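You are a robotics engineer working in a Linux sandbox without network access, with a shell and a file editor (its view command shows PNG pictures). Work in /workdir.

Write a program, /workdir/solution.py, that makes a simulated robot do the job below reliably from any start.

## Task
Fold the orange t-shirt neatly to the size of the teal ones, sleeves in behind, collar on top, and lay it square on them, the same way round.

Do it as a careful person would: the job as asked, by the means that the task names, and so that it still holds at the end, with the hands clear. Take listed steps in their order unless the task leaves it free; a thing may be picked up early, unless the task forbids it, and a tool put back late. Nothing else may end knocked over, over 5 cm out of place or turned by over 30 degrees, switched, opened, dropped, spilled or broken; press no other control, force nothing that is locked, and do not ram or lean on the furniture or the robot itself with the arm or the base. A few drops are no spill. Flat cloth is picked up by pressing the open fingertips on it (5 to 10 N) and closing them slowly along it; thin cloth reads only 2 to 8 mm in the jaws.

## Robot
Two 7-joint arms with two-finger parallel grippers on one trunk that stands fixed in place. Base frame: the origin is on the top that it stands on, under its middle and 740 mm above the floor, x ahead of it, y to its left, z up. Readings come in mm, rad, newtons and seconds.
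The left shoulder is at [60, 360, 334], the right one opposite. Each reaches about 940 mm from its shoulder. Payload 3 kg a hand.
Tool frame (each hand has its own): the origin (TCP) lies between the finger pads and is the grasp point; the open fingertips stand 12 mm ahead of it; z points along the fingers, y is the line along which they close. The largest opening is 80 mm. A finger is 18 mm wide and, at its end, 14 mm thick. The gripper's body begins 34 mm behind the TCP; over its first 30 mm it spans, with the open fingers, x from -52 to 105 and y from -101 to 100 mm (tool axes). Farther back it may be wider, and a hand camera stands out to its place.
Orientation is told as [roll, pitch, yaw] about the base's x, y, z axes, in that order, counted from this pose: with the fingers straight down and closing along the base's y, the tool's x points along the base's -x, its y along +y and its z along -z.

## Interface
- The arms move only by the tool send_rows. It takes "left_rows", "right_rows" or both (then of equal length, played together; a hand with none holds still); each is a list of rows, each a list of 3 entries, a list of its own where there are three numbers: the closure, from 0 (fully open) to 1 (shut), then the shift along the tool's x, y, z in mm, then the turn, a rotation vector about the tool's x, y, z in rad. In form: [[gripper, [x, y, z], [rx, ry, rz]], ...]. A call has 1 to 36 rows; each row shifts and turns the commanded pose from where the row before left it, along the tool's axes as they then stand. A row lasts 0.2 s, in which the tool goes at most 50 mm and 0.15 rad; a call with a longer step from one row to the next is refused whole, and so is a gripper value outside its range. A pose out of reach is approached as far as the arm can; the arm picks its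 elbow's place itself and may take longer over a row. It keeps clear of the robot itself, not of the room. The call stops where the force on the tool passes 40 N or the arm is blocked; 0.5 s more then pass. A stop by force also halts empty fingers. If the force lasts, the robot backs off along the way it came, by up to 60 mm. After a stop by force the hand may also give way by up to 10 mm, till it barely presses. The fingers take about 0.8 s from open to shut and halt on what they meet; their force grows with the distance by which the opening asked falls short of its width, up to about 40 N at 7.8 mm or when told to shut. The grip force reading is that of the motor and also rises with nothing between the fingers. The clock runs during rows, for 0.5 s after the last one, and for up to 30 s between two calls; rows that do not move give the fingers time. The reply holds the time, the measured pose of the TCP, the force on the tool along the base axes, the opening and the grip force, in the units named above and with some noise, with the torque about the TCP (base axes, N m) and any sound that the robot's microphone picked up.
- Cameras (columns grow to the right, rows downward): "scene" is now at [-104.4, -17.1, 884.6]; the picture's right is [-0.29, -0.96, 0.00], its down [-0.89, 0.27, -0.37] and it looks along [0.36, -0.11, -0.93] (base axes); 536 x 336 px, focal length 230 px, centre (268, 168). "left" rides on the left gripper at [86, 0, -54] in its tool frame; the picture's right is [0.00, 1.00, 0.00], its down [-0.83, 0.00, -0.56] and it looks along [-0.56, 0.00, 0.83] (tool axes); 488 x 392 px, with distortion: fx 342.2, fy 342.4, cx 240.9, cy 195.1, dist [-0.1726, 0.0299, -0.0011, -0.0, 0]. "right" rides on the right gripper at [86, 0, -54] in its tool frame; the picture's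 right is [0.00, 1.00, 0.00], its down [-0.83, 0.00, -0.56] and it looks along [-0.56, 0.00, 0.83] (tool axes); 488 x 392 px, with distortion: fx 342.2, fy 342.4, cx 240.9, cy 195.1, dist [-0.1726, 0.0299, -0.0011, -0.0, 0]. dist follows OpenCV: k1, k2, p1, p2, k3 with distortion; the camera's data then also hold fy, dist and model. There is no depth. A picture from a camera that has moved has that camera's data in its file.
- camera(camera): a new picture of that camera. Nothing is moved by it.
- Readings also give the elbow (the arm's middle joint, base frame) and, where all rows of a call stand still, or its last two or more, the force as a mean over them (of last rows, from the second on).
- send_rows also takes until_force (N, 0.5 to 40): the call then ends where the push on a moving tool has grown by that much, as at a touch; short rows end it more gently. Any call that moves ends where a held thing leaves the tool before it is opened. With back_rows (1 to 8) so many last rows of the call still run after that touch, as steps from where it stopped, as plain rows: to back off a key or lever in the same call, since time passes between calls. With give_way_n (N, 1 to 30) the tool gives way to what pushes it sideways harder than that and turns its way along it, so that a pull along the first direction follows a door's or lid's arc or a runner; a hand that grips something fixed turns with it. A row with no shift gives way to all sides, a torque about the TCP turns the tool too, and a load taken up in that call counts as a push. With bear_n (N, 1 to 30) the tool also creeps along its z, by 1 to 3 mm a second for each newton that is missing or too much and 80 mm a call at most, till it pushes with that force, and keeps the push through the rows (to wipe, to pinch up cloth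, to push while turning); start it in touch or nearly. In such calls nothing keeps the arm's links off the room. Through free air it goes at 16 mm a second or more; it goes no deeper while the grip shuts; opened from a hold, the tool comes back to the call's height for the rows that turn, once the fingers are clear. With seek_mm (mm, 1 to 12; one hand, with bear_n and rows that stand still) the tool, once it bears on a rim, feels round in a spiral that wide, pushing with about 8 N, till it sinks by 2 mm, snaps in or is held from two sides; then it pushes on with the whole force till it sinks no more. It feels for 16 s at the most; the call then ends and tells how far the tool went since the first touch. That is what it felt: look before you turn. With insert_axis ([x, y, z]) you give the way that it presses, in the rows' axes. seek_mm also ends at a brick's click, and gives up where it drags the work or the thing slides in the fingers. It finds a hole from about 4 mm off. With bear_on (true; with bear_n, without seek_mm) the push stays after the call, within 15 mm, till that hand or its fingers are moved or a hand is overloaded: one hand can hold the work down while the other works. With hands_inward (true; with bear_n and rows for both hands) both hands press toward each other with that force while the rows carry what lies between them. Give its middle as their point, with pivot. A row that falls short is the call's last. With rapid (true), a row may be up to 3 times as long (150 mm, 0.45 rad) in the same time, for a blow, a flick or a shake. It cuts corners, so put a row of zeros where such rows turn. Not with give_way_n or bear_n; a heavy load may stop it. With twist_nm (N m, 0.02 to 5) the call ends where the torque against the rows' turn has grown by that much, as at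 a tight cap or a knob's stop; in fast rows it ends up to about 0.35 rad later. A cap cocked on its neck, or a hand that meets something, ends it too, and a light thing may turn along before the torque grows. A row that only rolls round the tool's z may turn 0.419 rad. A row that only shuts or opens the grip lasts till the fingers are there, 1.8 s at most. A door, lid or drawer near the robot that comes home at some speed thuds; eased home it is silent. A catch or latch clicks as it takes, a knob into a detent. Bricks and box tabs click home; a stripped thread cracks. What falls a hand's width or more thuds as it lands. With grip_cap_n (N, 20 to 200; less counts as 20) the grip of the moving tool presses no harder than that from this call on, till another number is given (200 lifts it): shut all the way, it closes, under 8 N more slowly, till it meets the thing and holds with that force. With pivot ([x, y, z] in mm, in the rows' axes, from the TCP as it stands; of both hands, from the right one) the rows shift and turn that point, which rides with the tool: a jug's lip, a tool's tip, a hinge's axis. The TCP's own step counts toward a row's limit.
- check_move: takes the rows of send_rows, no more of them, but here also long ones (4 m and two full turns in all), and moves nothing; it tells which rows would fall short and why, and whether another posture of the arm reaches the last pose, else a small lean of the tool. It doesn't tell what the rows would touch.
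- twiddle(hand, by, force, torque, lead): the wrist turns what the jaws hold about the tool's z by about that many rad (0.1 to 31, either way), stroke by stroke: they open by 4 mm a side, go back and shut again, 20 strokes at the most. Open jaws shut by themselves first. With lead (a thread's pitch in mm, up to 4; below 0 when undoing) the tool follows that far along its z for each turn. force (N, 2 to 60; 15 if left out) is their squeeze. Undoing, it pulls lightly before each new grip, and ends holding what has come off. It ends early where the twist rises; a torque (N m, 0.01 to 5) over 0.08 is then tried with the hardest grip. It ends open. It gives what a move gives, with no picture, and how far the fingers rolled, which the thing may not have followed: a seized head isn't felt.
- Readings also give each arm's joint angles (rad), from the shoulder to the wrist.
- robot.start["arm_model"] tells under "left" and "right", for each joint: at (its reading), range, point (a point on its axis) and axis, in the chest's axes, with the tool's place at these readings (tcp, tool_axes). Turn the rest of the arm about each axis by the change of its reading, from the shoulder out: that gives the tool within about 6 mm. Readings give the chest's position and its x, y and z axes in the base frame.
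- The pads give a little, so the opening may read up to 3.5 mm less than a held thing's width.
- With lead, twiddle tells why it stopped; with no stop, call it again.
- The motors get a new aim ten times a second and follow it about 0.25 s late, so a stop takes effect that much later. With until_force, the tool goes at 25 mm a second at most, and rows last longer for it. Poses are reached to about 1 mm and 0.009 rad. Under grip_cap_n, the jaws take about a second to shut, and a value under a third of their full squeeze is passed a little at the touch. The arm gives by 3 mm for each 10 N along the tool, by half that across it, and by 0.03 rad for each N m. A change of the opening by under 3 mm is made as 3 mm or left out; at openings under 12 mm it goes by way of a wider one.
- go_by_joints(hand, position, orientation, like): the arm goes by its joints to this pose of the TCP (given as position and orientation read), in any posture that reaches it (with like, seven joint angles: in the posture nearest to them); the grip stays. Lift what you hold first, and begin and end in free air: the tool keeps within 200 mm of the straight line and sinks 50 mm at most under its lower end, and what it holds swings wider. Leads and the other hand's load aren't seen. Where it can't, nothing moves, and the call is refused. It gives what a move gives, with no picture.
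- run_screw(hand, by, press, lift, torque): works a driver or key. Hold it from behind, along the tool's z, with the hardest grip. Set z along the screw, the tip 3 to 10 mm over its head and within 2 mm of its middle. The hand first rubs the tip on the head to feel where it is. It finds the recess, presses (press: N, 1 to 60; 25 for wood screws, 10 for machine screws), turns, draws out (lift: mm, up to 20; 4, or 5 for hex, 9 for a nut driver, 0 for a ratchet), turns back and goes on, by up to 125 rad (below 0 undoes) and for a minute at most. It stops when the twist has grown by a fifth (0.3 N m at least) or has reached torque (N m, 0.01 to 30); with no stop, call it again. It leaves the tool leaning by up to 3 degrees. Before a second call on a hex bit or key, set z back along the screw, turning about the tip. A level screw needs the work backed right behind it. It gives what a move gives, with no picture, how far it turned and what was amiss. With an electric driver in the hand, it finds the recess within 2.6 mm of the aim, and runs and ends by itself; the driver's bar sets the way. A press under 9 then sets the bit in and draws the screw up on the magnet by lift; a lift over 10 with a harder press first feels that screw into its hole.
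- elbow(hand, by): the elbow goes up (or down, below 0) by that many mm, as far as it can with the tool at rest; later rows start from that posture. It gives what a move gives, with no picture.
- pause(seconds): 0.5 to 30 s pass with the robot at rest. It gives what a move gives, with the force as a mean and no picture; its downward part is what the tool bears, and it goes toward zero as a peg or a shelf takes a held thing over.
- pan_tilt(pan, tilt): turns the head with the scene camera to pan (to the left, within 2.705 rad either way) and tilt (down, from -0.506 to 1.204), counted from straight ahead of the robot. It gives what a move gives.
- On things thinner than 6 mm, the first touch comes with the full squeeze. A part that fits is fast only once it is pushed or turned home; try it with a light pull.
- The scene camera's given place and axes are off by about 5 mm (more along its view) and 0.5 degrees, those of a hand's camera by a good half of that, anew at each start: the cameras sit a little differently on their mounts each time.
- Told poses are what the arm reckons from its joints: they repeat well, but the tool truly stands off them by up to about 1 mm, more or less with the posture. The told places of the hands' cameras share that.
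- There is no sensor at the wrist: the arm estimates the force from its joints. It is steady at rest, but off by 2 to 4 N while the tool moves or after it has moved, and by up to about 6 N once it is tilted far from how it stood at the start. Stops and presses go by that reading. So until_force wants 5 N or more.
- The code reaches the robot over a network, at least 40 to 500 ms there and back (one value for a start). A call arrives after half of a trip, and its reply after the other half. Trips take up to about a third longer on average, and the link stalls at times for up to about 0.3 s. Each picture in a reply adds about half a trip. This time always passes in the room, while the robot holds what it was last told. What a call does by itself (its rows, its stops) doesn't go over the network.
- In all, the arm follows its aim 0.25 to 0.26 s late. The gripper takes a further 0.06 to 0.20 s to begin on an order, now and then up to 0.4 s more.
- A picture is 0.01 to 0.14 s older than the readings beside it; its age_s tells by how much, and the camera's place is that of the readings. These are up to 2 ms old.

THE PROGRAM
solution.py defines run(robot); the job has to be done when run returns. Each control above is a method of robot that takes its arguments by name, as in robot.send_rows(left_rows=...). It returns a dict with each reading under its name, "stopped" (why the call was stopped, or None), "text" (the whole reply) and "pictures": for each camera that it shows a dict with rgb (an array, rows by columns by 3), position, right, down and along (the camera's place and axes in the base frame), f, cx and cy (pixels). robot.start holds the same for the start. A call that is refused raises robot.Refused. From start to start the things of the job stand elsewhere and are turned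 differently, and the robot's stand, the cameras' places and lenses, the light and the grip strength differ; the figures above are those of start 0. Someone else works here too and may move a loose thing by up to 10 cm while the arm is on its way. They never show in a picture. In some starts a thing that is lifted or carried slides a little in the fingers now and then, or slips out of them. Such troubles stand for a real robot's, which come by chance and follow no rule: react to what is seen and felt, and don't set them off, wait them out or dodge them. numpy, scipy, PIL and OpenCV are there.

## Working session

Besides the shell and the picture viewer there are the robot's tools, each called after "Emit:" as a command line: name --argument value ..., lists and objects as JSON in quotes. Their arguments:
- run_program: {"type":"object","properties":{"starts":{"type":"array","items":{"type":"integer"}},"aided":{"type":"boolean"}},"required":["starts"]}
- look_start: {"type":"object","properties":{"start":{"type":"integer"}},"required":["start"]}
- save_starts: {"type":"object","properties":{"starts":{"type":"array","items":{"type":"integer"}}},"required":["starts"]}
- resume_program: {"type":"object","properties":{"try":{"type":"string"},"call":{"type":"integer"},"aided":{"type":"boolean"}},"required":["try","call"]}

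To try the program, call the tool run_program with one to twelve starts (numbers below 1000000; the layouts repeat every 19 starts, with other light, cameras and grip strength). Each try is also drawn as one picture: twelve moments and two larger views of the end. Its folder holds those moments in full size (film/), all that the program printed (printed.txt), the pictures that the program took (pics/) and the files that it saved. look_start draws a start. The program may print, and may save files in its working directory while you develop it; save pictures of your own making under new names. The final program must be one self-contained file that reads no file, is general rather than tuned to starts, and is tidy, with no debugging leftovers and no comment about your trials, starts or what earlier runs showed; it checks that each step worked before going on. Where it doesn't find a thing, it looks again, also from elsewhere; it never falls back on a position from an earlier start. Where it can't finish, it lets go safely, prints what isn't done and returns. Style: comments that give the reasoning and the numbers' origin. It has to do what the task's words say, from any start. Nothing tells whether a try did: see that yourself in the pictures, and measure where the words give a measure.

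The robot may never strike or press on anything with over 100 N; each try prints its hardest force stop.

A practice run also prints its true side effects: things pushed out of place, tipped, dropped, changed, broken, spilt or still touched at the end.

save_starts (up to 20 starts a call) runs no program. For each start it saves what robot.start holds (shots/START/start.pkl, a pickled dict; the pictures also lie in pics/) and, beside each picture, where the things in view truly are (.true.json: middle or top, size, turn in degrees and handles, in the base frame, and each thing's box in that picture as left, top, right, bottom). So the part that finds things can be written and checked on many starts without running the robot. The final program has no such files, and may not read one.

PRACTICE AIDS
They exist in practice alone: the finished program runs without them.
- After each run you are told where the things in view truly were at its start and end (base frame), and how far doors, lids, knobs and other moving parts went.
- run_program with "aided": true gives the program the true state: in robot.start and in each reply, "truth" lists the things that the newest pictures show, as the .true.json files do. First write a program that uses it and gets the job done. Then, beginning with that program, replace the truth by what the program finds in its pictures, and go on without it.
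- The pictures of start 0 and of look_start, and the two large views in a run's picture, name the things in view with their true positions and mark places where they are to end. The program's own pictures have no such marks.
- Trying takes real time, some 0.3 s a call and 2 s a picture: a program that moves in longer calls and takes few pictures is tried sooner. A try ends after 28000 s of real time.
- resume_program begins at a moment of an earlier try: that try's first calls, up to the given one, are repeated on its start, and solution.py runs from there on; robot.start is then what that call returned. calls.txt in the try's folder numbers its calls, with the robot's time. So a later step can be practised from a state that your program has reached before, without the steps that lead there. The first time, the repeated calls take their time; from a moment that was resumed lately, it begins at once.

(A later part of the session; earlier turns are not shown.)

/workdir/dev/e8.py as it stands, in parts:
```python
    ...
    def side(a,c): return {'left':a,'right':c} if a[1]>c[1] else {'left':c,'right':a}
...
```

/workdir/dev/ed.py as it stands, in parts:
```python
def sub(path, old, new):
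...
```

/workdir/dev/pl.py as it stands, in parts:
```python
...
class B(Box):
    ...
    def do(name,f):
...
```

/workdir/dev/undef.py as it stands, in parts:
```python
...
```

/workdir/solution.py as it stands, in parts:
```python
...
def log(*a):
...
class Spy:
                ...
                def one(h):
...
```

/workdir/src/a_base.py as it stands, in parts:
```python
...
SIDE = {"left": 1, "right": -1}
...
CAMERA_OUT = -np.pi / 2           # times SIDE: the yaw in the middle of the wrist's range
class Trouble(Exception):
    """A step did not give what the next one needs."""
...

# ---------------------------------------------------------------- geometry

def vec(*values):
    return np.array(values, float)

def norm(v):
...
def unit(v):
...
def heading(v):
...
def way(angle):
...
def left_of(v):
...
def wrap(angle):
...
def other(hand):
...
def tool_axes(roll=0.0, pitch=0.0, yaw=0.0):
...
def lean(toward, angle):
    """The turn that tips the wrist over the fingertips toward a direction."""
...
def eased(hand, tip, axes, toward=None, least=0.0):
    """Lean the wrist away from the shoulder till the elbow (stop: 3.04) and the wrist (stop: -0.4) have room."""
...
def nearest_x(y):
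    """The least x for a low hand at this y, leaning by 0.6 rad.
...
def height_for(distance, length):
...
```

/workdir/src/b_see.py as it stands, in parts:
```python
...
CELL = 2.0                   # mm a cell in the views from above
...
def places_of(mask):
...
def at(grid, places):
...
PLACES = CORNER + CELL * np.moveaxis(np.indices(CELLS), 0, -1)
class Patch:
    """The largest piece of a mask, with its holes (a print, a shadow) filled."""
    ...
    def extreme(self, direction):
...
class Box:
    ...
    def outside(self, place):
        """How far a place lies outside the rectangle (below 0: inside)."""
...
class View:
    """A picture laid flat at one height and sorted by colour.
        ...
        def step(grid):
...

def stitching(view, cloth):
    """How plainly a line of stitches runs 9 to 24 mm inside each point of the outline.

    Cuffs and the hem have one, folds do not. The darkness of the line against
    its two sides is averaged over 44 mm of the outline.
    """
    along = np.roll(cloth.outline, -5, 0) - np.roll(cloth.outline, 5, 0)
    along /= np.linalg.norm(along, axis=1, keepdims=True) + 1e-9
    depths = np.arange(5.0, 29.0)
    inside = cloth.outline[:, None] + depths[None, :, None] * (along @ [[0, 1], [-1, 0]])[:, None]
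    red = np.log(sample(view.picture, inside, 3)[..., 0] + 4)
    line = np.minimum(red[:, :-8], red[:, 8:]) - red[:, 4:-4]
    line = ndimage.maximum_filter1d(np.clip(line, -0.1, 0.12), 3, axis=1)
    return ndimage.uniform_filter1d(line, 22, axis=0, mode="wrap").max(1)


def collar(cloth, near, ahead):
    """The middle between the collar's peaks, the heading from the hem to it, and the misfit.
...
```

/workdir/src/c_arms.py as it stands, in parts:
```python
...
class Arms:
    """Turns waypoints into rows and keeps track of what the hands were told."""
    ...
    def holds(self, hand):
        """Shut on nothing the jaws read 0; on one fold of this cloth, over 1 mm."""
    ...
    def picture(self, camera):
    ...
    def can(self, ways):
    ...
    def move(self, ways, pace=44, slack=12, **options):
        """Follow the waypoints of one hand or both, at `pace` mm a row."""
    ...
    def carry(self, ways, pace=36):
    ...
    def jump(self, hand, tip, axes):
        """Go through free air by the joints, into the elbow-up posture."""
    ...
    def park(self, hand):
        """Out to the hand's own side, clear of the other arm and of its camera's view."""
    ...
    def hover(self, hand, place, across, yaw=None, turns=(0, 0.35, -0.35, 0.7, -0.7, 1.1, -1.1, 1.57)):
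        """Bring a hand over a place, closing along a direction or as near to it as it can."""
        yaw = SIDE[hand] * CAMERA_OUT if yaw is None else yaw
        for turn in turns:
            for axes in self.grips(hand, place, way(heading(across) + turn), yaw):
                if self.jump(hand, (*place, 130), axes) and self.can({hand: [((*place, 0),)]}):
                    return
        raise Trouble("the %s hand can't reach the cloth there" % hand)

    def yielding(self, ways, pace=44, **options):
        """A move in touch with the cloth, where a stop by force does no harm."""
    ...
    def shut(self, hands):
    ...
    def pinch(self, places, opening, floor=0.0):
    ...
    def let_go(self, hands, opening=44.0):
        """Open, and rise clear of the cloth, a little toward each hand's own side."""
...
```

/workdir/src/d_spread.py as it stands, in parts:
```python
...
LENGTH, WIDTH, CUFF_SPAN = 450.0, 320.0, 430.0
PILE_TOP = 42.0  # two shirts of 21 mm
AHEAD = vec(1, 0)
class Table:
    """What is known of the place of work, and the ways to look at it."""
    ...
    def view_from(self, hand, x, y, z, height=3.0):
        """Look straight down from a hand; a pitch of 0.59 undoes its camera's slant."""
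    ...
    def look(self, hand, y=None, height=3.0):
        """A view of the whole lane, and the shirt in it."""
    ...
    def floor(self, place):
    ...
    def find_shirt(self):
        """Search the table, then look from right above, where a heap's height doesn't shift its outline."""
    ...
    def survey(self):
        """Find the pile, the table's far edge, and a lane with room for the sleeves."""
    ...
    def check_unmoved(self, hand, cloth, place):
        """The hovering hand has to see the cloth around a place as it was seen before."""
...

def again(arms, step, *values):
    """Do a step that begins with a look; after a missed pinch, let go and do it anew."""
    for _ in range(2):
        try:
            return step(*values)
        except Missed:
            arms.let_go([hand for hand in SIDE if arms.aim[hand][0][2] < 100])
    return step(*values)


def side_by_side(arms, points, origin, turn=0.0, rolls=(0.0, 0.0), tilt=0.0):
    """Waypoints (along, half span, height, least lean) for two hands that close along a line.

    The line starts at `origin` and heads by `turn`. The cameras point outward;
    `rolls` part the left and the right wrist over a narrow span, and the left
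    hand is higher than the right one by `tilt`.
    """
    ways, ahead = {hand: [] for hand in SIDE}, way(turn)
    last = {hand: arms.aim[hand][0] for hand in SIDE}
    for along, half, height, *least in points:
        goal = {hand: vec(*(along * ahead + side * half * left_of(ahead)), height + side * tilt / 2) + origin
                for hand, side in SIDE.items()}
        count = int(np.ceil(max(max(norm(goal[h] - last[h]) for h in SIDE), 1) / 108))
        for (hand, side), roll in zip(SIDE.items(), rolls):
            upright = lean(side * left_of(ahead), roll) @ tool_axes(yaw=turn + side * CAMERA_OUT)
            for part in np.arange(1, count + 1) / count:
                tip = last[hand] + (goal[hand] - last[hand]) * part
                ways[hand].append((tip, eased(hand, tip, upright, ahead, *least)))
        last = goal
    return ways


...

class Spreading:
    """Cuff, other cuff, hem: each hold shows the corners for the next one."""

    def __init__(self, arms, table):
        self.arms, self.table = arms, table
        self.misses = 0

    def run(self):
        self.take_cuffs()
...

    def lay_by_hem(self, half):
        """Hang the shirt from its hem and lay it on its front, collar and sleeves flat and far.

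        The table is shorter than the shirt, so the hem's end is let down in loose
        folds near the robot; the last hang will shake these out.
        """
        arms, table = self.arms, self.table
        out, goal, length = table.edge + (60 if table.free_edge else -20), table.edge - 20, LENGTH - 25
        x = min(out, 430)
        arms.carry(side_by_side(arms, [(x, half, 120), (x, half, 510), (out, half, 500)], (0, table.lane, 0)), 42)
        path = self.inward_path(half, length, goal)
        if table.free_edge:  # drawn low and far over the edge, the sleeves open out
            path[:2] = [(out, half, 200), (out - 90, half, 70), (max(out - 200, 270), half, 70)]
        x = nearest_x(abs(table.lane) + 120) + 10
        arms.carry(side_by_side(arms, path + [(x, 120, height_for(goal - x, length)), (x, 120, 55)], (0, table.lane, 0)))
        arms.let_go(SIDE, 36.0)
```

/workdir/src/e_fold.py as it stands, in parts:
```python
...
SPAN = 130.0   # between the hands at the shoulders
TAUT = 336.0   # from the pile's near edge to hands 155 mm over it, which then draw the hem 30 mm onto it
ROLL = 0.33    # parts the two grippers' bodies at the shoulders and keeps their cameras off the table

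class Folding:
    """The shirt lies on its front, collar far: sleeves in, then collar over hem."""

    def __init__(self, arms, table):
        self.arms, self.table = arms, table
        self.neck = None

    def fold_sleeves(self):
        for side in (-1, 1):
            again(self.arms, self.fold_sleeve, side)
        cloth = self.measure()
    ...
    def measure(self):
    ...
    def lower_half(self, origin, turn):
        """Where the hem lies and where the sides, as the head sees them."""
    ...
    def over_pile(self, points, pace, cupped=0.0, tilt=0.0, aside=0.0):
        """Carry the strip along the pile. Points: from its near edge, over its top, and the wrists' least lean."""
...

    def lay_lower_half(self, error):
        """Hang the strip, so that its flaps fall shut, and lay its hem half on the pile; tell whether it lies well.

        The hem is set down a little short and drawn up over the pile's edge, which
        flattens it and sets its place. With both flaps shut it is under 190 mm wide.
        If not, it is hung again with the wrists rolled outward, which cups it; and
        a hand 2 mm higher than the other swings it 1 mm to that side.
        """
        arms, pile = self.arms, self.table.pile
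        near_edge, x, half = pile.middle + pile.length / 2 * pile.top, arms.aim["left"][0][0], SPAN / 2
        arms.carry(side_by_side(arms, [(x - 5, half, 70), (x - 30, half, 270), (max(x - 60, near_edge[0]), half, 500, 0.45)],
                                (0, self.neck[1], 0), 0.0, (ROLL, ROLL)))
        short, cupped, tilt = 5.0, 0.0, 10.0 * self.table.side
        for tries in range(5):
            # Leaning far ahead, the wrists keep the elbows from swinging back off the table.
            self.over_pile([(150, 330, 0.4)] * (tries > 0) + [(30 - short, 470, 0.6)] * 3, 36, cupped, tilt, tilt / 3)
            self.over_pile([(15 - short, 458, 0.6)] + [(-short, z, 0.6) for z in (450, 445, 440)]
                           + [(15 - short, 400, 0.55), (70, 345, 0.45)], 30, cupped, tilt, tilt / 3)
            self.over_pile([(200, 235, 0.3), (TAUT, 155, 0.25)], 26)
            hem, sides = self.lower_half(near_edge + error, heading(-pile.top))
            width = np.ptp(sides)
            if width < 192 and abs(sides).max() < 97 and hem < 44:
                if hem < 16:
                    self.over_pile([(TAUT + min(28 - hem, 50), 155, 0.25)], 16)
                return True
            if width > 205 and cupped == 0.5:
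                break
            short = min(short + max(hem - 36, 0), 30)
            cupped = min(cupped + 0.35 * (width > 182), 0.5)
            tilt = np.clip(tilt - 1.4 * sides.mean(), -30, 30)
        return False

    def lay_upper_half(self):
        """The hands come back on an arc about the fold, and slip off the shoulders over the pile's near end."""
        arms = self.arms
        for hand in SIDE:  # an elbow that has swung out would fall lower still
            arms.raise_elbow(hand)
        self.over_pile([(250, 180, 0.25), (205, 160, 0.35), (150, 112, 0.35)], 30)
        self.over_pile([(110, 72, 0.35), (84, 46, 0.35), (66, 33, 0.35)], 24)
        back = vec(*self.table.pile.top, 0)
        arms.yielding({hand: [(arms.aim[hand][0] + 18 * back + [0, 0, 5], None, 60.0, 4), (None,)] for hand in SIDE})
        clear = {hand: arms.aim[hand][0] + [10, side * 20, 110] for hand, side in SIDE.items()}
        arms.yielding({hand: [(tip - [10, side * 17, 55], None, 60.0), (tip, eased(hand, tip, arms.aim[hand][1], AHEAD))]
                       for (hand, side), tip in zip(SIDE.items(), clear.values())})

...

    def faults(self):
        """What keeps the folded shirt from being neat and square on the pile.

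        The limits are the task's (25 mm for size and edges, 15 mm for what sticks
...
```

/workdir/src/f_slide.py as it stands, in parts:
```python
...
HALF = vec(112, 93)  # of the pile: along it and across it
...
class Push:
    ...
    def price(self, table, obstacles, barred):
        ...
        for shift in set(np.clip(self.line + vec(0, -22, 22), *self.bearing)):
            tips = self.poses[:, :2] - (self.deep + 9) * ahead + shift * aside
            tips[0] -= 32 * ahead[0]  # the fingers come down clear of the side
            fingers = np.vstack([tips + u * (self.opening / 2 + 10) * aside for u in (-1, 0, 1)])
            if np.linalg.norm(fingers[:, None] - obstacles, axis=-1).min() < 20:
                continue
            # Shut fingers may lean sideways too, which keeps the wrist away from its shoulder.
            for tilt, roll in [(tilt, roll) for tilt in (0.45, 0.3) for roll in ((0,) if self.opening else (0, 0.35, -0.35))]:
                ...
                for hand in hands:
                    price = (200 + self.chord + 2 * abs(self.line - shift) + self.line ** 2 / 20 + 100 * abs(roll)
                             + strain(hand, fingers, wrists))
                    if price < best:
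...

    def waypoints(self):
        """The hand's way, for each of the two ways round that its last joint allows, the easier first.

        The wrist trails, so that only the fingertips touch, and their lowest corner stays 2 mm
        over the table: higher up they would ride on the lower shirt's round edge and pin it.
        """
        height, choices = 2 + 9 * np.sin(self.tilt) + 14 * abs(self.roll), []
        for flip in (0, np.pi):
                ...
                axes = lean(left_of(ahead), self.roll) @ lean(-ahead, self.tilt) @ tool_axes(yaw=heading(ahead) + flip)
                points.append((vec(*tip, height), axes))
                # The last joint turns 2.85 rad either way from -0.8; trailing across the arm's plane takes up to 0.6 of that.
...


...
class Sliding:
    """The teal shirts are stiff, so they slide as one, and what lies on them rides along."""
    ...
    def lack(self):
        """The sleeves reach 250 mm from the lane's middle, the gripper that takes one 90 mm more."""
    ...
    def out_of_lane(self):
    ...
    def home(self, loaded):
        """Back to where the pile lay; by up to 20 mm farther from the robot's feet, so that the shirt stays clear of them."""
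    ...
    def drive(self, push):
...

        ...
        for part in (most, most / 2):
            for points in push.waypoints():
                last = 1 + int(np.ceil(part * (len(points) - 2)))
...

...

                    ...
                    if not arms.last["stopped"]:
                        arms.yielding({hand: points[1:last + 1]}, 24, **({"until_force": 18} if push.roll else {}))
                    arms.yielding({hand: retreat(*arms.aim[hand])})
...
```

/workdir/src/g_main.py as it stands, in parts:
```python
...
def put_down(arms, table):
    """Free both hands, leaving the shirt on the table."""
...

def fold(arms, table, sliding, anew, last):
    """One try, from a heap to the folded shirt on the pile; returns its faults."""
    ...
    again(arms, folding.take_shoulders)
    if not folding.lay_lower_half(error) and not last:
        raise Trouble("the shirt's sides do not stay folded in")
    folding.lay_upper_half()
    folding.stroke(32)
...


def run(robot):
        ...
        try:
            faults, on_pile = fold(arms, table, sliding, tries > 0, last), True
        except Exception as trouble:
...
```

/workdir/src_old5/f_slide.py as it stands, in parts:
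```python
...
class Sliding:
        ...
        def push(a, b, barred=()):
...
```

View /tmp/m0.png

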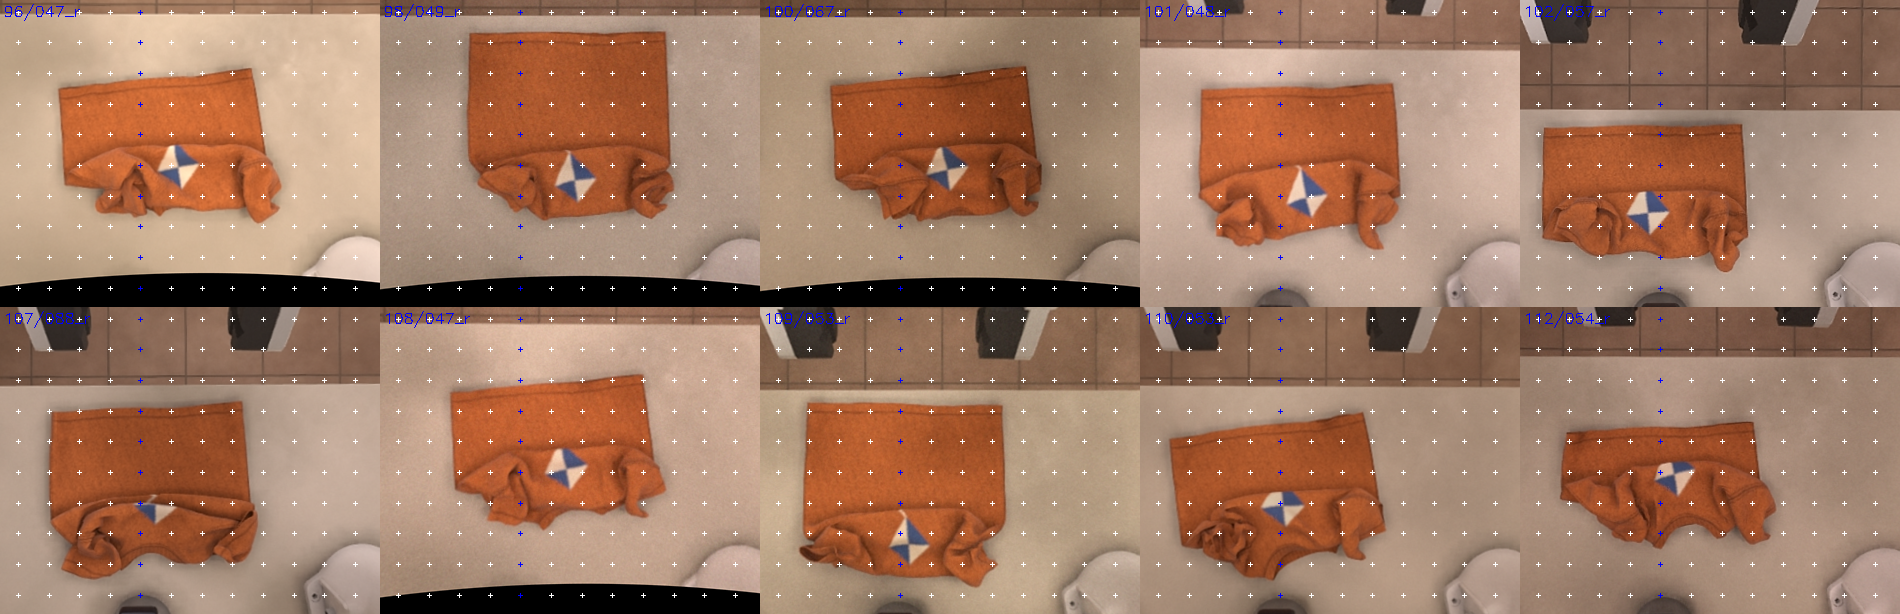

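```bash
cd /workdir/src; python - <<'E'
import sys; sys.path.insert(0,'../dev')
from ed import *
sub('a_base.py','''

# ---------------------------------------------------------------- geometry''','''

class OutOfReach(Trouble):
    """A hand has no posture for a pinch, so another place has to do."""


# ---------------------------------------------------------------- geometry''')
sub('c_arms.py','''raise Trouble("the %s hand can't reach the cloth there" % hand)''','''raise OutOfReach("the %s hand can't reach the cloth there" % hand)''')
sub('b_see.py','''def stitching(view, cloth):''','''def upright_view(picture, x):
    """The view of an upright plane across the table: its rows run along z."""
    turned = {key: vec(picture[key][2], picture[key][1], -picture[key][0]) for key in ("position", "right", "down", "along")}
    return View({**picture, **turned}, -x)


def stitching(view, cloth):''')
between('d_spread.py','def again(','def side_by_side','''def again(arms, step, *values):
    """Do a step that begins with a look; after a missed pinch, let go and do it anew."""
    free = [hand for hand in SIDE if not arms.holds(hand)]
    for _ in range(2):
        try:
            return step(*values)
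        except Missed:
            arms.let_go([hand for hand in free if arms.aim[hand][0][2] < 100])
    return step(*values)


''')
between('d_spread.py','class Spreading:','    def lay_by_hem','''HIGH = 520.0  # of two hands from which the shirt hangs clear of the table, whatever they hold


class Spreading:
    """Cuff, other cuff, hem: each hold shows the corners for the next one."""

    def __init__(self, arms, table):
        self.arms, self.table = arms, table
        self.misses = 0
        self.origin = (0, table.lane, 0)

    def run(self):
        """Hung by its cuffs, the shirt has to face away from the robot, so that its print then lies on top.

        If it doesn't, the right hand begins anew with the hem's left corner, which turns it round.
        """
        arms, table = self.arms, self.table
        again(arms, self.take_loose_corner)
        for _ in range(4):
            held = self.draw_out()
            if again(arms, self.take_other_cuff, held):
                self.lay_by_cuffs()
            else:
                self.walk(self.take_far_end())
            arms.let_go([hand for hand in SIDE if arms.holds(hand)])
            view, cloth = table.look("right")
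            log('laid', self.hem(view, cloth) is not None, view.kite(cloth)[0])
            if self.hem(view, cloth) and view.kite(cloth)[0] is not None:
                return self.lay_by_hem(again(arms, self.take_hem))
            again(arms, self.take_extreme, "right", table.lane, unit((1.3, 1)))
        raise Trouble("the shirt does not open out")

    def take(self, hand, cloth, place, across, opening):
        self.arms.hover(hand, place, across)
        self.table.check_unmoved(hand, cloth, place)
        self.arms.pinch({hand: place}, opening, self.table.floor(place))

    def take_corner(self, hand, cloth, corner):
        """Pinch across the last 16 mm of a corner (more after a miss), so that no other layer comes along.

        A fingertip that stands on a thick fold would pass over the thin corner,
        so the hand is turned till both stand as far from the cloth as they can.
        """
        inward = cloth.inward(corner, 30)
        place, room = corner + (7 + 5 * self.misses) * inward, ndimage.distance_transform_edt(~cloth.mask)
        room -= ndimage.distance_transform_edt(cloth.mask)

        def clearance(across):
            return min(at(room, place + u * across + v * left_of(across)) for u in (-32, -20, 20, 32) for v in (-9, 9))

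        ways = [way(heading(inward) + np.pi / 2 + turn) for turn in (0, 0.1, -0.1, 0.2, -0.2, 0.3, -0.3, 0.4, -0.4)]
        self.misses = min(self.misses + 1, 3)
        self.take(hand, cloth, place, max(ways, key=clearance), 36)
        self.misses = 0

    def take_outermost(self, hand, view, cloth, reach):
        """Of the corners on the table, take the one with the most `reach`; stitches, the mark of a cuff or the hem, count 12 mm."""
        reach = np.where(cloth.outline[:, 0] < self.table.edge - 12, reach, -1e3)
        score = reach + 250 * np.minimum(ndimage.maximum_filter1d(stitching(view, cloth), 29, mode="wrap"), 0.05)
        corners = list(cloth.corners())
        if reach[corners].max(initial=-1e3) < reach.max() - 40:  # the far end is blunt
            corners.append(np.argmax(reach))
        for corner in sorted(corners, key=lambda corner: -score[corner])[:4]:
            try:
                return self.take_corner(hand, cloth, cloth.outline[corner])
            except OutOfReach:
                self.misses = 0
        raise Trouble("no corner of the shirt is within reach")

    def take_loose_corner(self):
        view, cloth = self.table.find_shirt()
        self.take_outermost("right", view, cloth, np.linalg.norm(cloth.outline - cloth.middle, axis=1))

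    def take_extreme(self, hand, y, direction):
        view, cloth = self.table.look(hand, y)
        self.take_outermost(hand, view, cloth, cloth.outline @ direction)

    def draw_out(self):
        """Hang the shirt from the right hand and drag it out along the table into a wedge."""
        arms, table = self.arms, self.table
        x, lane = min(table.edge - 140, 330), max(table.lane, -70)
        start, end = vec(x, lane + 120, 500), vec(min(table.edge - 70, 340), lane - 300, 60)
        top = vec(max(x, 300), lane + 70, 570)  # from a cuff to the far hem corner is 535 mm
        points = [(tip, eased("right", tip, tool_axes(yaw=np.pi / 2 - 0.25))) for tip in (top, start, (start + end) / 2, end)]
        arms.carry({"right": [(arms.aim["right"][0] + [0, 0, 110],), points[0], (None, None, None, 3)] + points[1:]}, 42)
        return end[:2]

    def drag_aside(self):
        """Pull the shirt off the pile, or out of whatever state a failed try left, by a pinch well inside it."""
        arms, table = self.arms, self.table
        _, cloth = table.find_shirt()
        depth = CELL * ndimage.distance_transform_edt(cloth.mask & (PLACES[..., 0] < table.edge))
        level = np.minimum(depth, abs(table.pile.outside(PLACES)) - 10)  # both fingers on the pile, or off it
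        places = places_of(level >= min(level.max(), 35))
        place = places[np.argmin(np.linalg.norm(places - [300, table.lane], axis=1))]
        arms.park("left")
        arms.hover("right", place, AHEAD)
        arms.move({"right": [((*place, table.floor(place) + 55), None, 50.0)]})
        # How many layers lie here is not known, so the touch is felt for.
        arms.yielding({"right": [((*place, table.floor(place) + 1),)]}, 10, until_force=8)
        arms.shut(["right"])
        self.draw_out()
        arms.let_go(["right"])

    def take_other_cuff(self, held):
        """A shirt that was dragged by a cuff may lie open: the print about 240 mm from
        the hand, and the other cuff as far beyond it on the collar's side."""
        view, cloth = self.table.look("left", held[1] + 340)
        kite, tail = view.kite(cloth)
        log('wedge', kite, tail)
        if tail is None or abs(tail[0]) < 0.7 or not 195 < norm(kite - held) < 300:
            return False
        corner = cloth.extreme(vec(-0.8 * np.sign(tail[0]), 1))
        if norm(corner - kite) < 185:  # the sleeve has rolled under
            return False
        inward = cloth.inward(corner, 35)
        self.take("left", cloth, corner + 15 * inward, inward, 34)
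        return True

    def take_far_end(self):
        """Drag the wedge on till all of it slides, and take the corner that then trails alone; returns the half span."""
        arms = self.arms
        tip, axes = arms.aim["right"]
        arms.carry({"right": [(tip + [0, -100, 50], axes), (tip + [0, -200, 10], axes)]})
        again(arms, self.take_extreme, "left", tip[1] + 200, vec(0, 1))
        return norm(arms.aim["left"][0] - arms.aim["right"][0]) / 2 - 10

    def hang(self, half):
        """Stretch the shirt between the hands till its top hardly sags; returns the half span and its lowest z, y."""
        arms, lane = self.arms, self.table.lane
        x = min(self.table.edge + (60 if self.table.free_edge else -30), 430)
        arms.carry(side_by_side(arms, [(x - 30, half - 25, 330)], self.origin), 42)
        for _ in range(3):
            arms.carry(side_by_side(arms, [(x, half, HIGH)] * 4, self.origin), 42)
            view = upright_view(arms.picture("scene"), x)
            cloth = Patch(view.orange & (abs(PLACES[..., 1] - lane) < half + 60) & (PLACES[..., 0] > -10))
            if cloth.area < 10000:
                raise Trouble("the shirt does not hang between the hands")
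            sag = HIGH - cloth.points[abs(cloth.points[:, 1] - lane) < 20, 0].max(initial=HIGH - 150)
            taut = min(np.hypot(half, sag) - 6, 250)
            log('hang', round(half), round(sag), cloth.extreme(-AHEAD).round(), cloth.area)
            if taut < half + 8:
                break
            half = taut
        return half, cloth.extreme(-AHEAD)

    def walk(self, half):
        """Open out a shirt that two hands hold anywhere, till its hem lies open.

        What hangs lowest is a single corner, and the hand nearer to it changes to it.
        That leads to a cuff and the opposite end of the hem, and then to both cuffs.
        """
        arms, table = self.arms, self.table
        for _ in range(6):
            half, lowest = self.hang(max(half, 110))
            self.lay_down(half, max(HIGH - lowest[0], 280))
            hand = "left" if lowest[1] > table.lane else "right"
            arms.let_go([hand])
            holder, y = other(hand), table.lane - SIDE[hand] * 260  # out of the way of that hand and its camera
            tip = vec(nearest_x(y) + 20, y, 60)
            arms.carry({holder: [(tip, eased(holder, tip, tool_axes(yaw=SIDE[holder] * CAMERA_OUT), AHEAD))]})
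            if self.hem(*table.look(hand, table.lane + SIDE[hand] * 60)):
                return
            again(arms, self.take_extreme, hand, table.lane + SIDE[hand] * 60, unit((1, 0.15 * SIDE[hand])))
            half = min(norm(lowest - [HIGH, table.lane - SIDE[hand] * half]) / 2 - 22, 245)
        arms.let_go([hand])

    def inward_path(self, half, length, goal):
        """Waypoints that drag a hanging cloth in till its end lies at x = goal.

        Over a free edge the end is first dipped and drawn up over it, so that it
        trails; short of a wall it is set down where it hangs.
        """
        table = self.table
        near = max(nearest_x(abs(table.lane) + half) + 30, 185)
        taut = (near, half, height_for(goal - near, length))
        if not table.free_edge:
            return [(goal, half, length - 10), (goal - 60, half, height_for(60, length) - 10), taut]
        low = max(taut[2], length - 170)
        return [(table.edge + 60, half, length - 100), (table.edge - 40, half, low - 30), taut]

    def lay_down(self, half, length):
        """Lay the hanging shirt on the table, its lowest end flat near the far edge."""
        arms, table = self.arms, self.table
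        out, x = table.edge + (60 if table.free_edge else -30), nearest_x(abs(table.lane) + 100) + 20
        path = self.inward_path(half, length, table.edge - 30)
        arms.carry(side_by_side(arms, [(out, half, length + 35)], self.origin), 42)
        arms.carry(side_by_side(arms, path + [(x + 35, min(half, 130), path[-1][2] * 0.7), (x, 100, 50)], self.origin))

    def lay_by_cuffs(self):
        half, out = CUFF_SPAN / 2, self.table.edge + (60 if self.table.free_edge else -30)
        self.arms.carry(side_by_side(self.arms, [(min(out, 400), half - 25, 330), (out - 40, half, 430)], self.origin), 42)
        self.lay_down(half, 365)  # the hem hangs up to that far under the cuffs

    def hem(self, view, cloth):
        """The hem's two corners, if it is the shirt's far edge: straight, stitched and about its full width."""
        ends = {hand: int(np.argmax(cloth.outline @ (1.3, side))) for hand, side in SIDE.items()}
        corners = {hand: cloth.outline[end] for hand, end in ends.items()}
        hem = corners["left"] - corners["right"]
        if abs(norm(hem) - WIDTH) > 60 or abs(hem[0]) > 110:
            return None
        between = np.arange(ends["right"], ends["left"] + len(cloth.outline) * (ends["left"] < ends["right"]))
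        stray = abs((cloth.outline.take(between, 0, mode="wrap") - corners["right"]) @ unit(left_of(hem))).max()
        stitched = np.median(stitching(view, cloth).take(between, mode="wrap"))  # the hem has 0.09, a fold 0.02
        log('hem', hem.round(), round(stray), stitched.round(3))
        return corners if stray < 35 and stitched > 0.045 else None

    def take_hem(self):
        arms, table = self.arms, self.table
        view, cloth = table.look("right")
        corners = self.hem(view, cloth)
        if not corners:
            raise Trouble("the hem does not lie open")
        inward = {hand: cloth.inward(corner) for hand, corner in corners.items()}
        places = {hand: corners[hand] + 19 * inward[hand] for hand in SIDE}
        for hand in ("right", "left"):
            arms.hover(hand, places[hand], inward[hand])
        table.check_unmoved("left", cloth, places["left"])
        arms.pinch(places, 36)
        return min(norm(places["left"] - places["right"]) / 2 + 4, WIDTH / 2 - 12)

''')
sub('d_spread.py',"(out, half, 500)], (0, table.lane, 0)), 42)","(out, half, 500)], self.origin), 42)")
sub('d_spread.py',"(x, 120, 55)], (0, table.lane, 0)))","(x, 120, 55)], self.origin))")

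# folding
between('e_fold.py','    def lay_lower_half','    def lay_upper_half','''    def lay_lower_half(self, error):
        """Hang the strip, so that its flaps fall shut, and lay its hem half on the pile.

        The hem is set down a little short and drawn up over the pile's edge, which
        flattens it and sets its place. With both flaps shut it is under 190 mm wide.
        If not, it is hung again with the wrists rolled outward, which cups it; and
        a hand 2 mm higher than the other swings it 1 mm to that side. After the
        second time, up to 22 mm more than the pile's width will do.
        """
        arms, pile = self.arms, self.table.pile
        near_edge, x, half = pile.middle + pile.length / 2 * pile.top, arms.aim["left"][0][0], SPAN / 2
        arms.carry(side_by_side(arms, [(x - 5, half, 70), (x - 30, half, 270), (max(x - 60, near_edge[0]), half, 500, 0.45)],
                                (0, self.neck[1], 0), 0.0, (ROLL, ROLL)))
        short, cupped, tilt = 5.0, 0.0, 10.0 * self.table.side
        for tries, widest in enumerate((192, 192, 200, 206, 206)):
            # Leaning far ahead, the wrists keep the elbows from swinging back off the table.
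            self.over_pile([(150, 330, 0.4)] * (tries > 0) + [(30 - short, 470, 0.6)] * 3, 36, cupped, tilt, tilt / 3)
            self.over_pile([(15 - short, 458, 0.6)] + [(-short, z, 0.6) for z in (450, 445, 440)]
                           + [(15 - short, 400, 0.55), (70, 345, 0.45)], 30, cupped, tilt, tilt / 3)
            self.over_pile([(200, 235, 0.3), (TAUT, 155, 0.25)], 26)
            hem, sides = self.lower_half(near_edge + error, heading(-pile.top))
            if np.ptp(sides) < widest and abs(sides).max() < widest / 2 + 1 + tries and hem < 44:
                break
            short = min(short + max(hem - 36, 0), 30)
            cupped = min(cupped + 0.35 * (np.ptp(sides) > 182), 0.5)
            tilt = np.clip(tilt - 1.4 * sides.mean(), -30, 30)
        if hem < 16:
            self.over_pile([(TAUT + min(28 - hem, 50), 155, 0.25)], 16)

''')
between('e_fold.py','    def faults(self)',None,'''    def look_at_pile(self, offset, height):
        """The hand that saw the pile looks, so that its camera's error cancels."""
        pile = self.table.pile
        view = self.table.view_from("left" if pile.middle[1] > 60 else "right", *(pile.middle + offset), 400, PILE_TOP + height)
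        cloth = Patch(view.orange & (pile.outside(PLACES) < 150))
        if cloth.area < 20000:
            raise Trouble("the shirt does not lie on the pile")
        return view, cloth

    def overhang(self, outward):
        """How far the shirt reaches beyond a side of the pile at the STATIONS; seen from outside, where what droops shows."""
        pile = self.table.pile
        offsets = self.look_at_pile(180 * outward, 10)[1].points - pile.middle
        along = np.clip(offsets @ pile.top, STATIONS[0], STATIONS[-1])
        edge = vec(*((offsets[abs(along - place) <= 5] @ outward).max(initial=0) - HALF[1] for place in STATIONS))
        log('side', np.round(edge).astype(int).tolist())
        return edge

    def tuck(self, outward, along):
        """Two fingers lift what droops over a side of the pile, and press it in between the layers."""
        arms, pile = self.arms, self.table.pile
        hand, place = "left" if outward[1] > 0 else "right", pile.middle + along * pile.top + HALF[1] * outward
        axes = lean(outward, 0.45) @ tool_axes(yaw=heading(-outward))
        points = [(vec(*(place + out * outward), z), axes, 24.0) for out, z in
                  ((55, 110), (55, 20), (24, 24), (12, PILE_TOP + 6), (0, PILE_TOP + 8), (30, PILE_TOP + 12), (55, 110))]
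        arms.park(other(hand))
        if arms.jump(hand, *points[0][:2]):
            arms.yielding({hand: points[:2]})
            arms.yielding({hand: points[2:5]}, 10)
            arms.yielding({hand: points[5:]}, 25)

    def neaten_side(self, outward):
        """Tuck in what stands out from the line of a side, a sleeve mostly; returns that side's overhang."""
        edge = self.overhang(outward)
        for _ in range(2):
            proud = STATIONS[edge > np.clip(np.percentile(edge, 25) + 9, PROUD, 19)]
            if not len(proud):
                break
            for along in np.linspace(proud[0], proud[-1], 2 * int(np.ptp(proud) / 55) + 3)[1::2]:  # the fingers span 52 mm
                self.tuck(outward, along)
            edge = self.overhang(outward)
        return edge

    def faults(self):
        """What keeps the folded shirt from being neat and square on the pile.

        The limits are the task's (25 mm for size and edges, 15 mm for what sticks
        out), less 2 or 3 mm for the measure.
        """
        pile, faults = self.table.pile, []
        edges = [self.neaten_side(outward) for outward in (pile.side, -pile.side)]
        beyond = [edge.max() for edge in edges]
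        if any(edge.max() > np.clip(np.median(edge) + 14, 6, 20) for edge in edges):
            faults.append("something sticks out at a side")
        if any(np.percentile(edge, 20) < -22 for edge in edges):
            faults.append("a side falls short of the pile's")
        view, cloth = self.look_at_pile(0, 18)
        along = (cloth.points - pile.middle) @ pile.top
        ends = vec(np.percentile(along, 99.8) - 117, -np.percentile(along, 0.2) - 110)  # the collar's peaks, the fold
        neck, turn, misfit = collar(cloth, pile.middle, pile.top)
        kite, _ = view.kite(cloth)
        middle = pile.middle + (np.median(edges[0]) - np.median(edges[1])) / 2 * pile.side
        log('edges', ends.round(), np.round(beyond), 'collar', round((neck - middle) @ pile.side), round(wrap(turn - heading(pile.top)), 2),
            round(misfit, 1), 'kite', kite is not None and round((kite - middle) @ pile.side), 'teal', view.teal.sum() * 4)
        if not -22 < sum(beyond) < 22 or abs(ends.sum()) > 22:
            faults.append("it is not the pile's size")
        if abs(ends).max() > 22 or view.teal.sum() * CELL ** 2 > 7000:
            faults.append("it does not cover the pile")
        if misfit > 5 or abs((neck - middle) @ pile.side) > 22 or abs(wrap(turn - heading(pile.top))) > 0.21:
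            faults.append("its collar does not lie flat in the middle")
        if kite is None or abs((kite - middle) @ pile.side) > 25:
            faults.append("its front is not smooth and straight")
        return faults
''')
sub('e_fold.py','''

class Folding:''','''STATIONS = np.arange(-90, 91, 10)  # along the pile, where the shirt's sides are measured
PROUD = 10.0


class Folding:''')
sub('g_main.py','''    if not folding.lay_lower_half(error) and not last:
        raise Trouble("the shirt's sides do not stay folded in")
''','''    folding.lay_lower_half(error)
''')
sub('g_main.py','def fold(arms, table, sliding, anew, last):','def fold(arms, table, sliding, anew):')
sub('g_main.py','tries > 0, last), True','tries > 0), True')
# pushing
sub('f_slide.py','''            tips = self.poses[:, :2] - (self.deep + 9) * ahead + shift * aside
            tips[0] -= 32 * ahead[0]  # the fingers come down clear of the side
            fingers = np.vstack([tips + u * (self.opening / 2 + 10) * aside for u in (-1, 0, 1)])
            if np.linalg.norm(fingers[:, None] - obstacles, axis=-1).min() < 20:
                continue
''','''            for gap in (32, 12):  # the fingers come down clear of the side
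                tips = self.poses[:, :2] - (self.deep + 9) * ahead + shift * aside
                tips[0] -= gap * ahead[0]
                fingers = np.vstack([tips + u * (self.opening / 2 + 10) * aside for u in (-1, 0, 1)])
                if np.linalg.norm(fingers[:, None] - obstacles, axis=-1).min() > 10 + gap / 3:
                    break
            else:
                continue
''')
sub('f_slide.py','''+ 100 * abs(roll)
                             + strain''','''+ 100 * abs(roll)
                             + 4 * (32 - gap) + strain''')
sub('f_slide.py','def waypoints(self):','def waypoints(self, edge):')
sub('f_slide.py','''round edge and pin it.
''','''round edge and pin it.
        Coming in from beyond the table's edge, they keep 4 mm higher till they have passed it.
''')
sub('f_slide.py','points.append((vec(*tip, height), axes))','points.append((vec(*tip, height + 4 * (tip[0] > edge - 45 and ahead[0] < -0.5)), axes))')
sub('f_slide.py','for points in push.waypoints():','for points in push.waypoints(self.table.edge):')
sub('f_slide.py','''                        arms.yielding({hand: points[1:last + 1]}, 24, **({"until_force": 18} if push.roll else {}))''','''                        wary = push.roll or start[0] > self.table.edge
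                        arms.yielding({hand: points[1:last + 1]}, 24, **({"until_force": 18} if wary else {}))''')
E
cat > t12.py <<'E'
LATE=0
_run=run
def run(robot):
    global PROUD
    arms = Arms(Spy(robot)); table = Table(arms); sliding = Sliding(arms, table)
    y0=[p for p in robot.start['pictures']]
    table.survey()
    x,y=table.pile.middle
    log('edge', table.edge, table.free_edge, table.lane, table.pile.middle)
    if y>530 or y<258:   # layouts 7, 9, 12, 14, 15, 17: whole job, tuck forced
        if table.edge<420 or y<258:
            PROUD=2.0
            try:
                log('ATTEMPT',fold(arms,table,sliding,False),arms.last['time'])
                sliding.home(True); log('== home')
            except Exception as e:
                log('TROUBLE', e, '' if isinstance(e, Trouble) else __import__('traceback').format_exc()); arms.picture('scene')
            return
    class Late(BaseException): pass
    old=Spreading.hang
    def hang(self,h):
        if arms.last['time']>330: raise Late()
        return old(self,h)
    Spreading.hang=hang
    try:
        for k in range(2):
            s=Spreading(arms,table)
            try:
                again(arms, s.drag_aside); log('== aside')
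                if sliding.lack() > 0:
                    table.cloth_outline = table.find_shirt()[1].outline
                    sliding.out_of_lane()
                s.run(); log('== flat', arms.last['time']); Folding(arms,table).measure()
            except Exception as e:
                log('TROUBLE', e, '' if isinstance(e, Trouble) else __import__('traceback').format_exc()); arms.picture('scene')
                put_down(arms,table)
            if arms.last['time']>210: break
    except Late: log('TROUBLE late')
E
sh mk.sh t12.py; python ../dev/undef.py ../solution.py | grep -v "unused local"; cat ../dev/pl.py
```

```text
unused globals {'_run'}
unused methods set()
import sys,time; sys.path.insert(0,'/workdir/src')
import core; from core import *
core.log=lambda *a: print('   ',*a) if a[0]=='route' and not quiet[0] else None
quiet=[False]; np.set_printoptions(suppress=True)
L={0:(290,264,88,496),1:(289,472,93,493),2:(292,431,91,488),3:(282,493,60,496),5:(335,328,100,490),6:(290,408,101,442),7:(135,570,62,349),8:(276,472,82,490),9:(312,253,89,494),10:(274,495,87,447),11:(306,483,102,489),12:(212,163,67,396),13:(300,484,68,487),14:(81,586,71,396),15:(169,541,82,396),16:(281,409,108,494),17:(242,575,89,445),18:(286,403,92,440),4:(170,-167,-99,501)}
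class B(Box):
    def __init__(s,p): s.middle=p[:2].copy(); s.top=-way(p[2]); s.side=-left_of(s.top); s.length,s.width=vec(215,177)
for k,(x,y,yaw,E) in L.items():
    if len(sys.argv)>1 and str(k) not in sys.argv[1].split(','): continue
    t=Table(None); t.edge=E; t.free_edge=k!=4; t.wall=605 if k==4 else np.inf; s=Sliding(None,t)
    t.side=int(np.sign(y)); t.home=vec(x,y,wrap(np.radians(yaw-90))); t.lane=-t.side*np.interp(E,[350,400,450,490],[0,35,60,100]); t.pile=B(t.home); s.touched=True
    t.find_pile=lambda e=None,l=False: setattr(t,'pile',B(e))
    def drive(p): quiet[0]=True; return p.end
    s.drive=drive
    heap={12:(198,-156),4:(150,100)}.get(k,(230,-40))
    print(k,t.home.round(2),'room',room_round(t.home[None],FEET).round())
    def do(name,f):
        t0=time.time(); quiet[0]=False
        try: f()
        except Trouble as e: print('    ',name,e)
        print('      ->',name,pose_of(t.pile).round(2),'%.1fs'%(time.time()-t0))
    if s.lack()>0:
        t.cloth_outline=np.array([vec(*heap)+110*way(a) for a in np.arange(0,6.28,.02)]); do('out',s.out_of_lane)
    t.cloth_outline=np.array([(x,t.lane+v) for v in(-100,100) for x in np.arange(E-320,E-50,2)])
    do('beside',lambda: s.beside(vec(E-50,t.lane)))
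    P=t.pile; do('home',lambda: s.home(True))
    if k in (7,12,14): t.pile=P; t.cloth_outline=np.array([(x,y) for x in(200,420) for y in np.arange(-350,t.lane+80,2)]); do('out again',s.out_of_lane); t.cloth_outline=np.array([(x,t.lane+v) for v in(-100,100) for x in np.arange(E-320,E-50,2)]); do('beside',lambda: s.beside(vec(E-50,t.lane)))
```

```bash
cd /workdir/src; ls; wc -l *.py; cat mk.sh; cat t12.py
```

```text
a_base.py
b_see.py
c_arms.py
core.py
d_spread.py
e_fold.py
f_slide.py
g_main.py
mk.sh
t0.py
t1.py
t10.py
t11.py
t12.py
t2.py
t3.py
t4.py
t5.py
t6.py
t7.py
t8.py
t9.py
z_dev.py
   131 a_base.py
   232 b_see.py
   202 c_arms.py
  1612 core.py
   408 d_spread.py
   287 e_fold.py
   260 f_slide.py
    92 g_main.py
     1 t0.py
    23 t1.py
    21 t10.py
    51 t11.py
    38 t12.py
     8 t2.py
    22 t3.py
    21 t4.py
    24 t5.py
    27 t6.py
    17 t7.py
    11 t8.py
    39 t9.py
    29 z_dev.py
  3556 total
cd /workdir/src; cat [a-y]_*.py > core.py; cat core.py z_dev.py $1 > ../solution.py; python -m py_compile ../solution.py
LATE=0
_run=run
def run(robot):
    global PROUD
    arms = Arms(Spy(robot)); table = Table(arms); sliding = Sliding(arms, table)
    y0=[p for p in robot.start['pictures']]
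    table.survey()
    x,y=table.pile.middle
    log('edge', table.edge, table.free_edge, table.lane, table.pile.middle)
    if y>530 or y<258:   # layouts 7, 9, 12, 14, 15, 17: whole job, tuck forced
        if table.edge<420 or y<258:
            PROUD=2.0
            try:
                log('ATTEMPT',fold(arms,table,sliding,False),arms.last['time'])
                sliding.home(True); log('== home')
            except Exception as e:
                log('TROUBLE', e, '' if isinstance(e, Trouble) else __import__('traceback').format_exc()); arms.picture('scene')
            return
    class Late(BaseException): pass
    old=Spreading.hang
    def hang(self,h):
        if arms.last['time']>330: raise Late()
        return old(self,h)
    Spreading.hang=hang
    try:
        for k in range(2):
            s=Spreading(arms,table)
            try:
                again(arms, s.drag_aside); log('== aside')
                if sliding.lack() > 0:
                    table.cloth_outline = table.find_shirt()[1].outline
                    sliding.out_of_lane()
                s.run(); log('== flat', arms.last['time']); Folding(arms,table).measure()
            except Exception as e:
                log('TROUBLE', e, '' if isinstance(e, Trouble) else __import__('traceback').format_exc()); arms.picture('scene')
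                put_down(arms,table)
            if arms.last['time']>210: break
    except Late: log('TROUBLE late')
```

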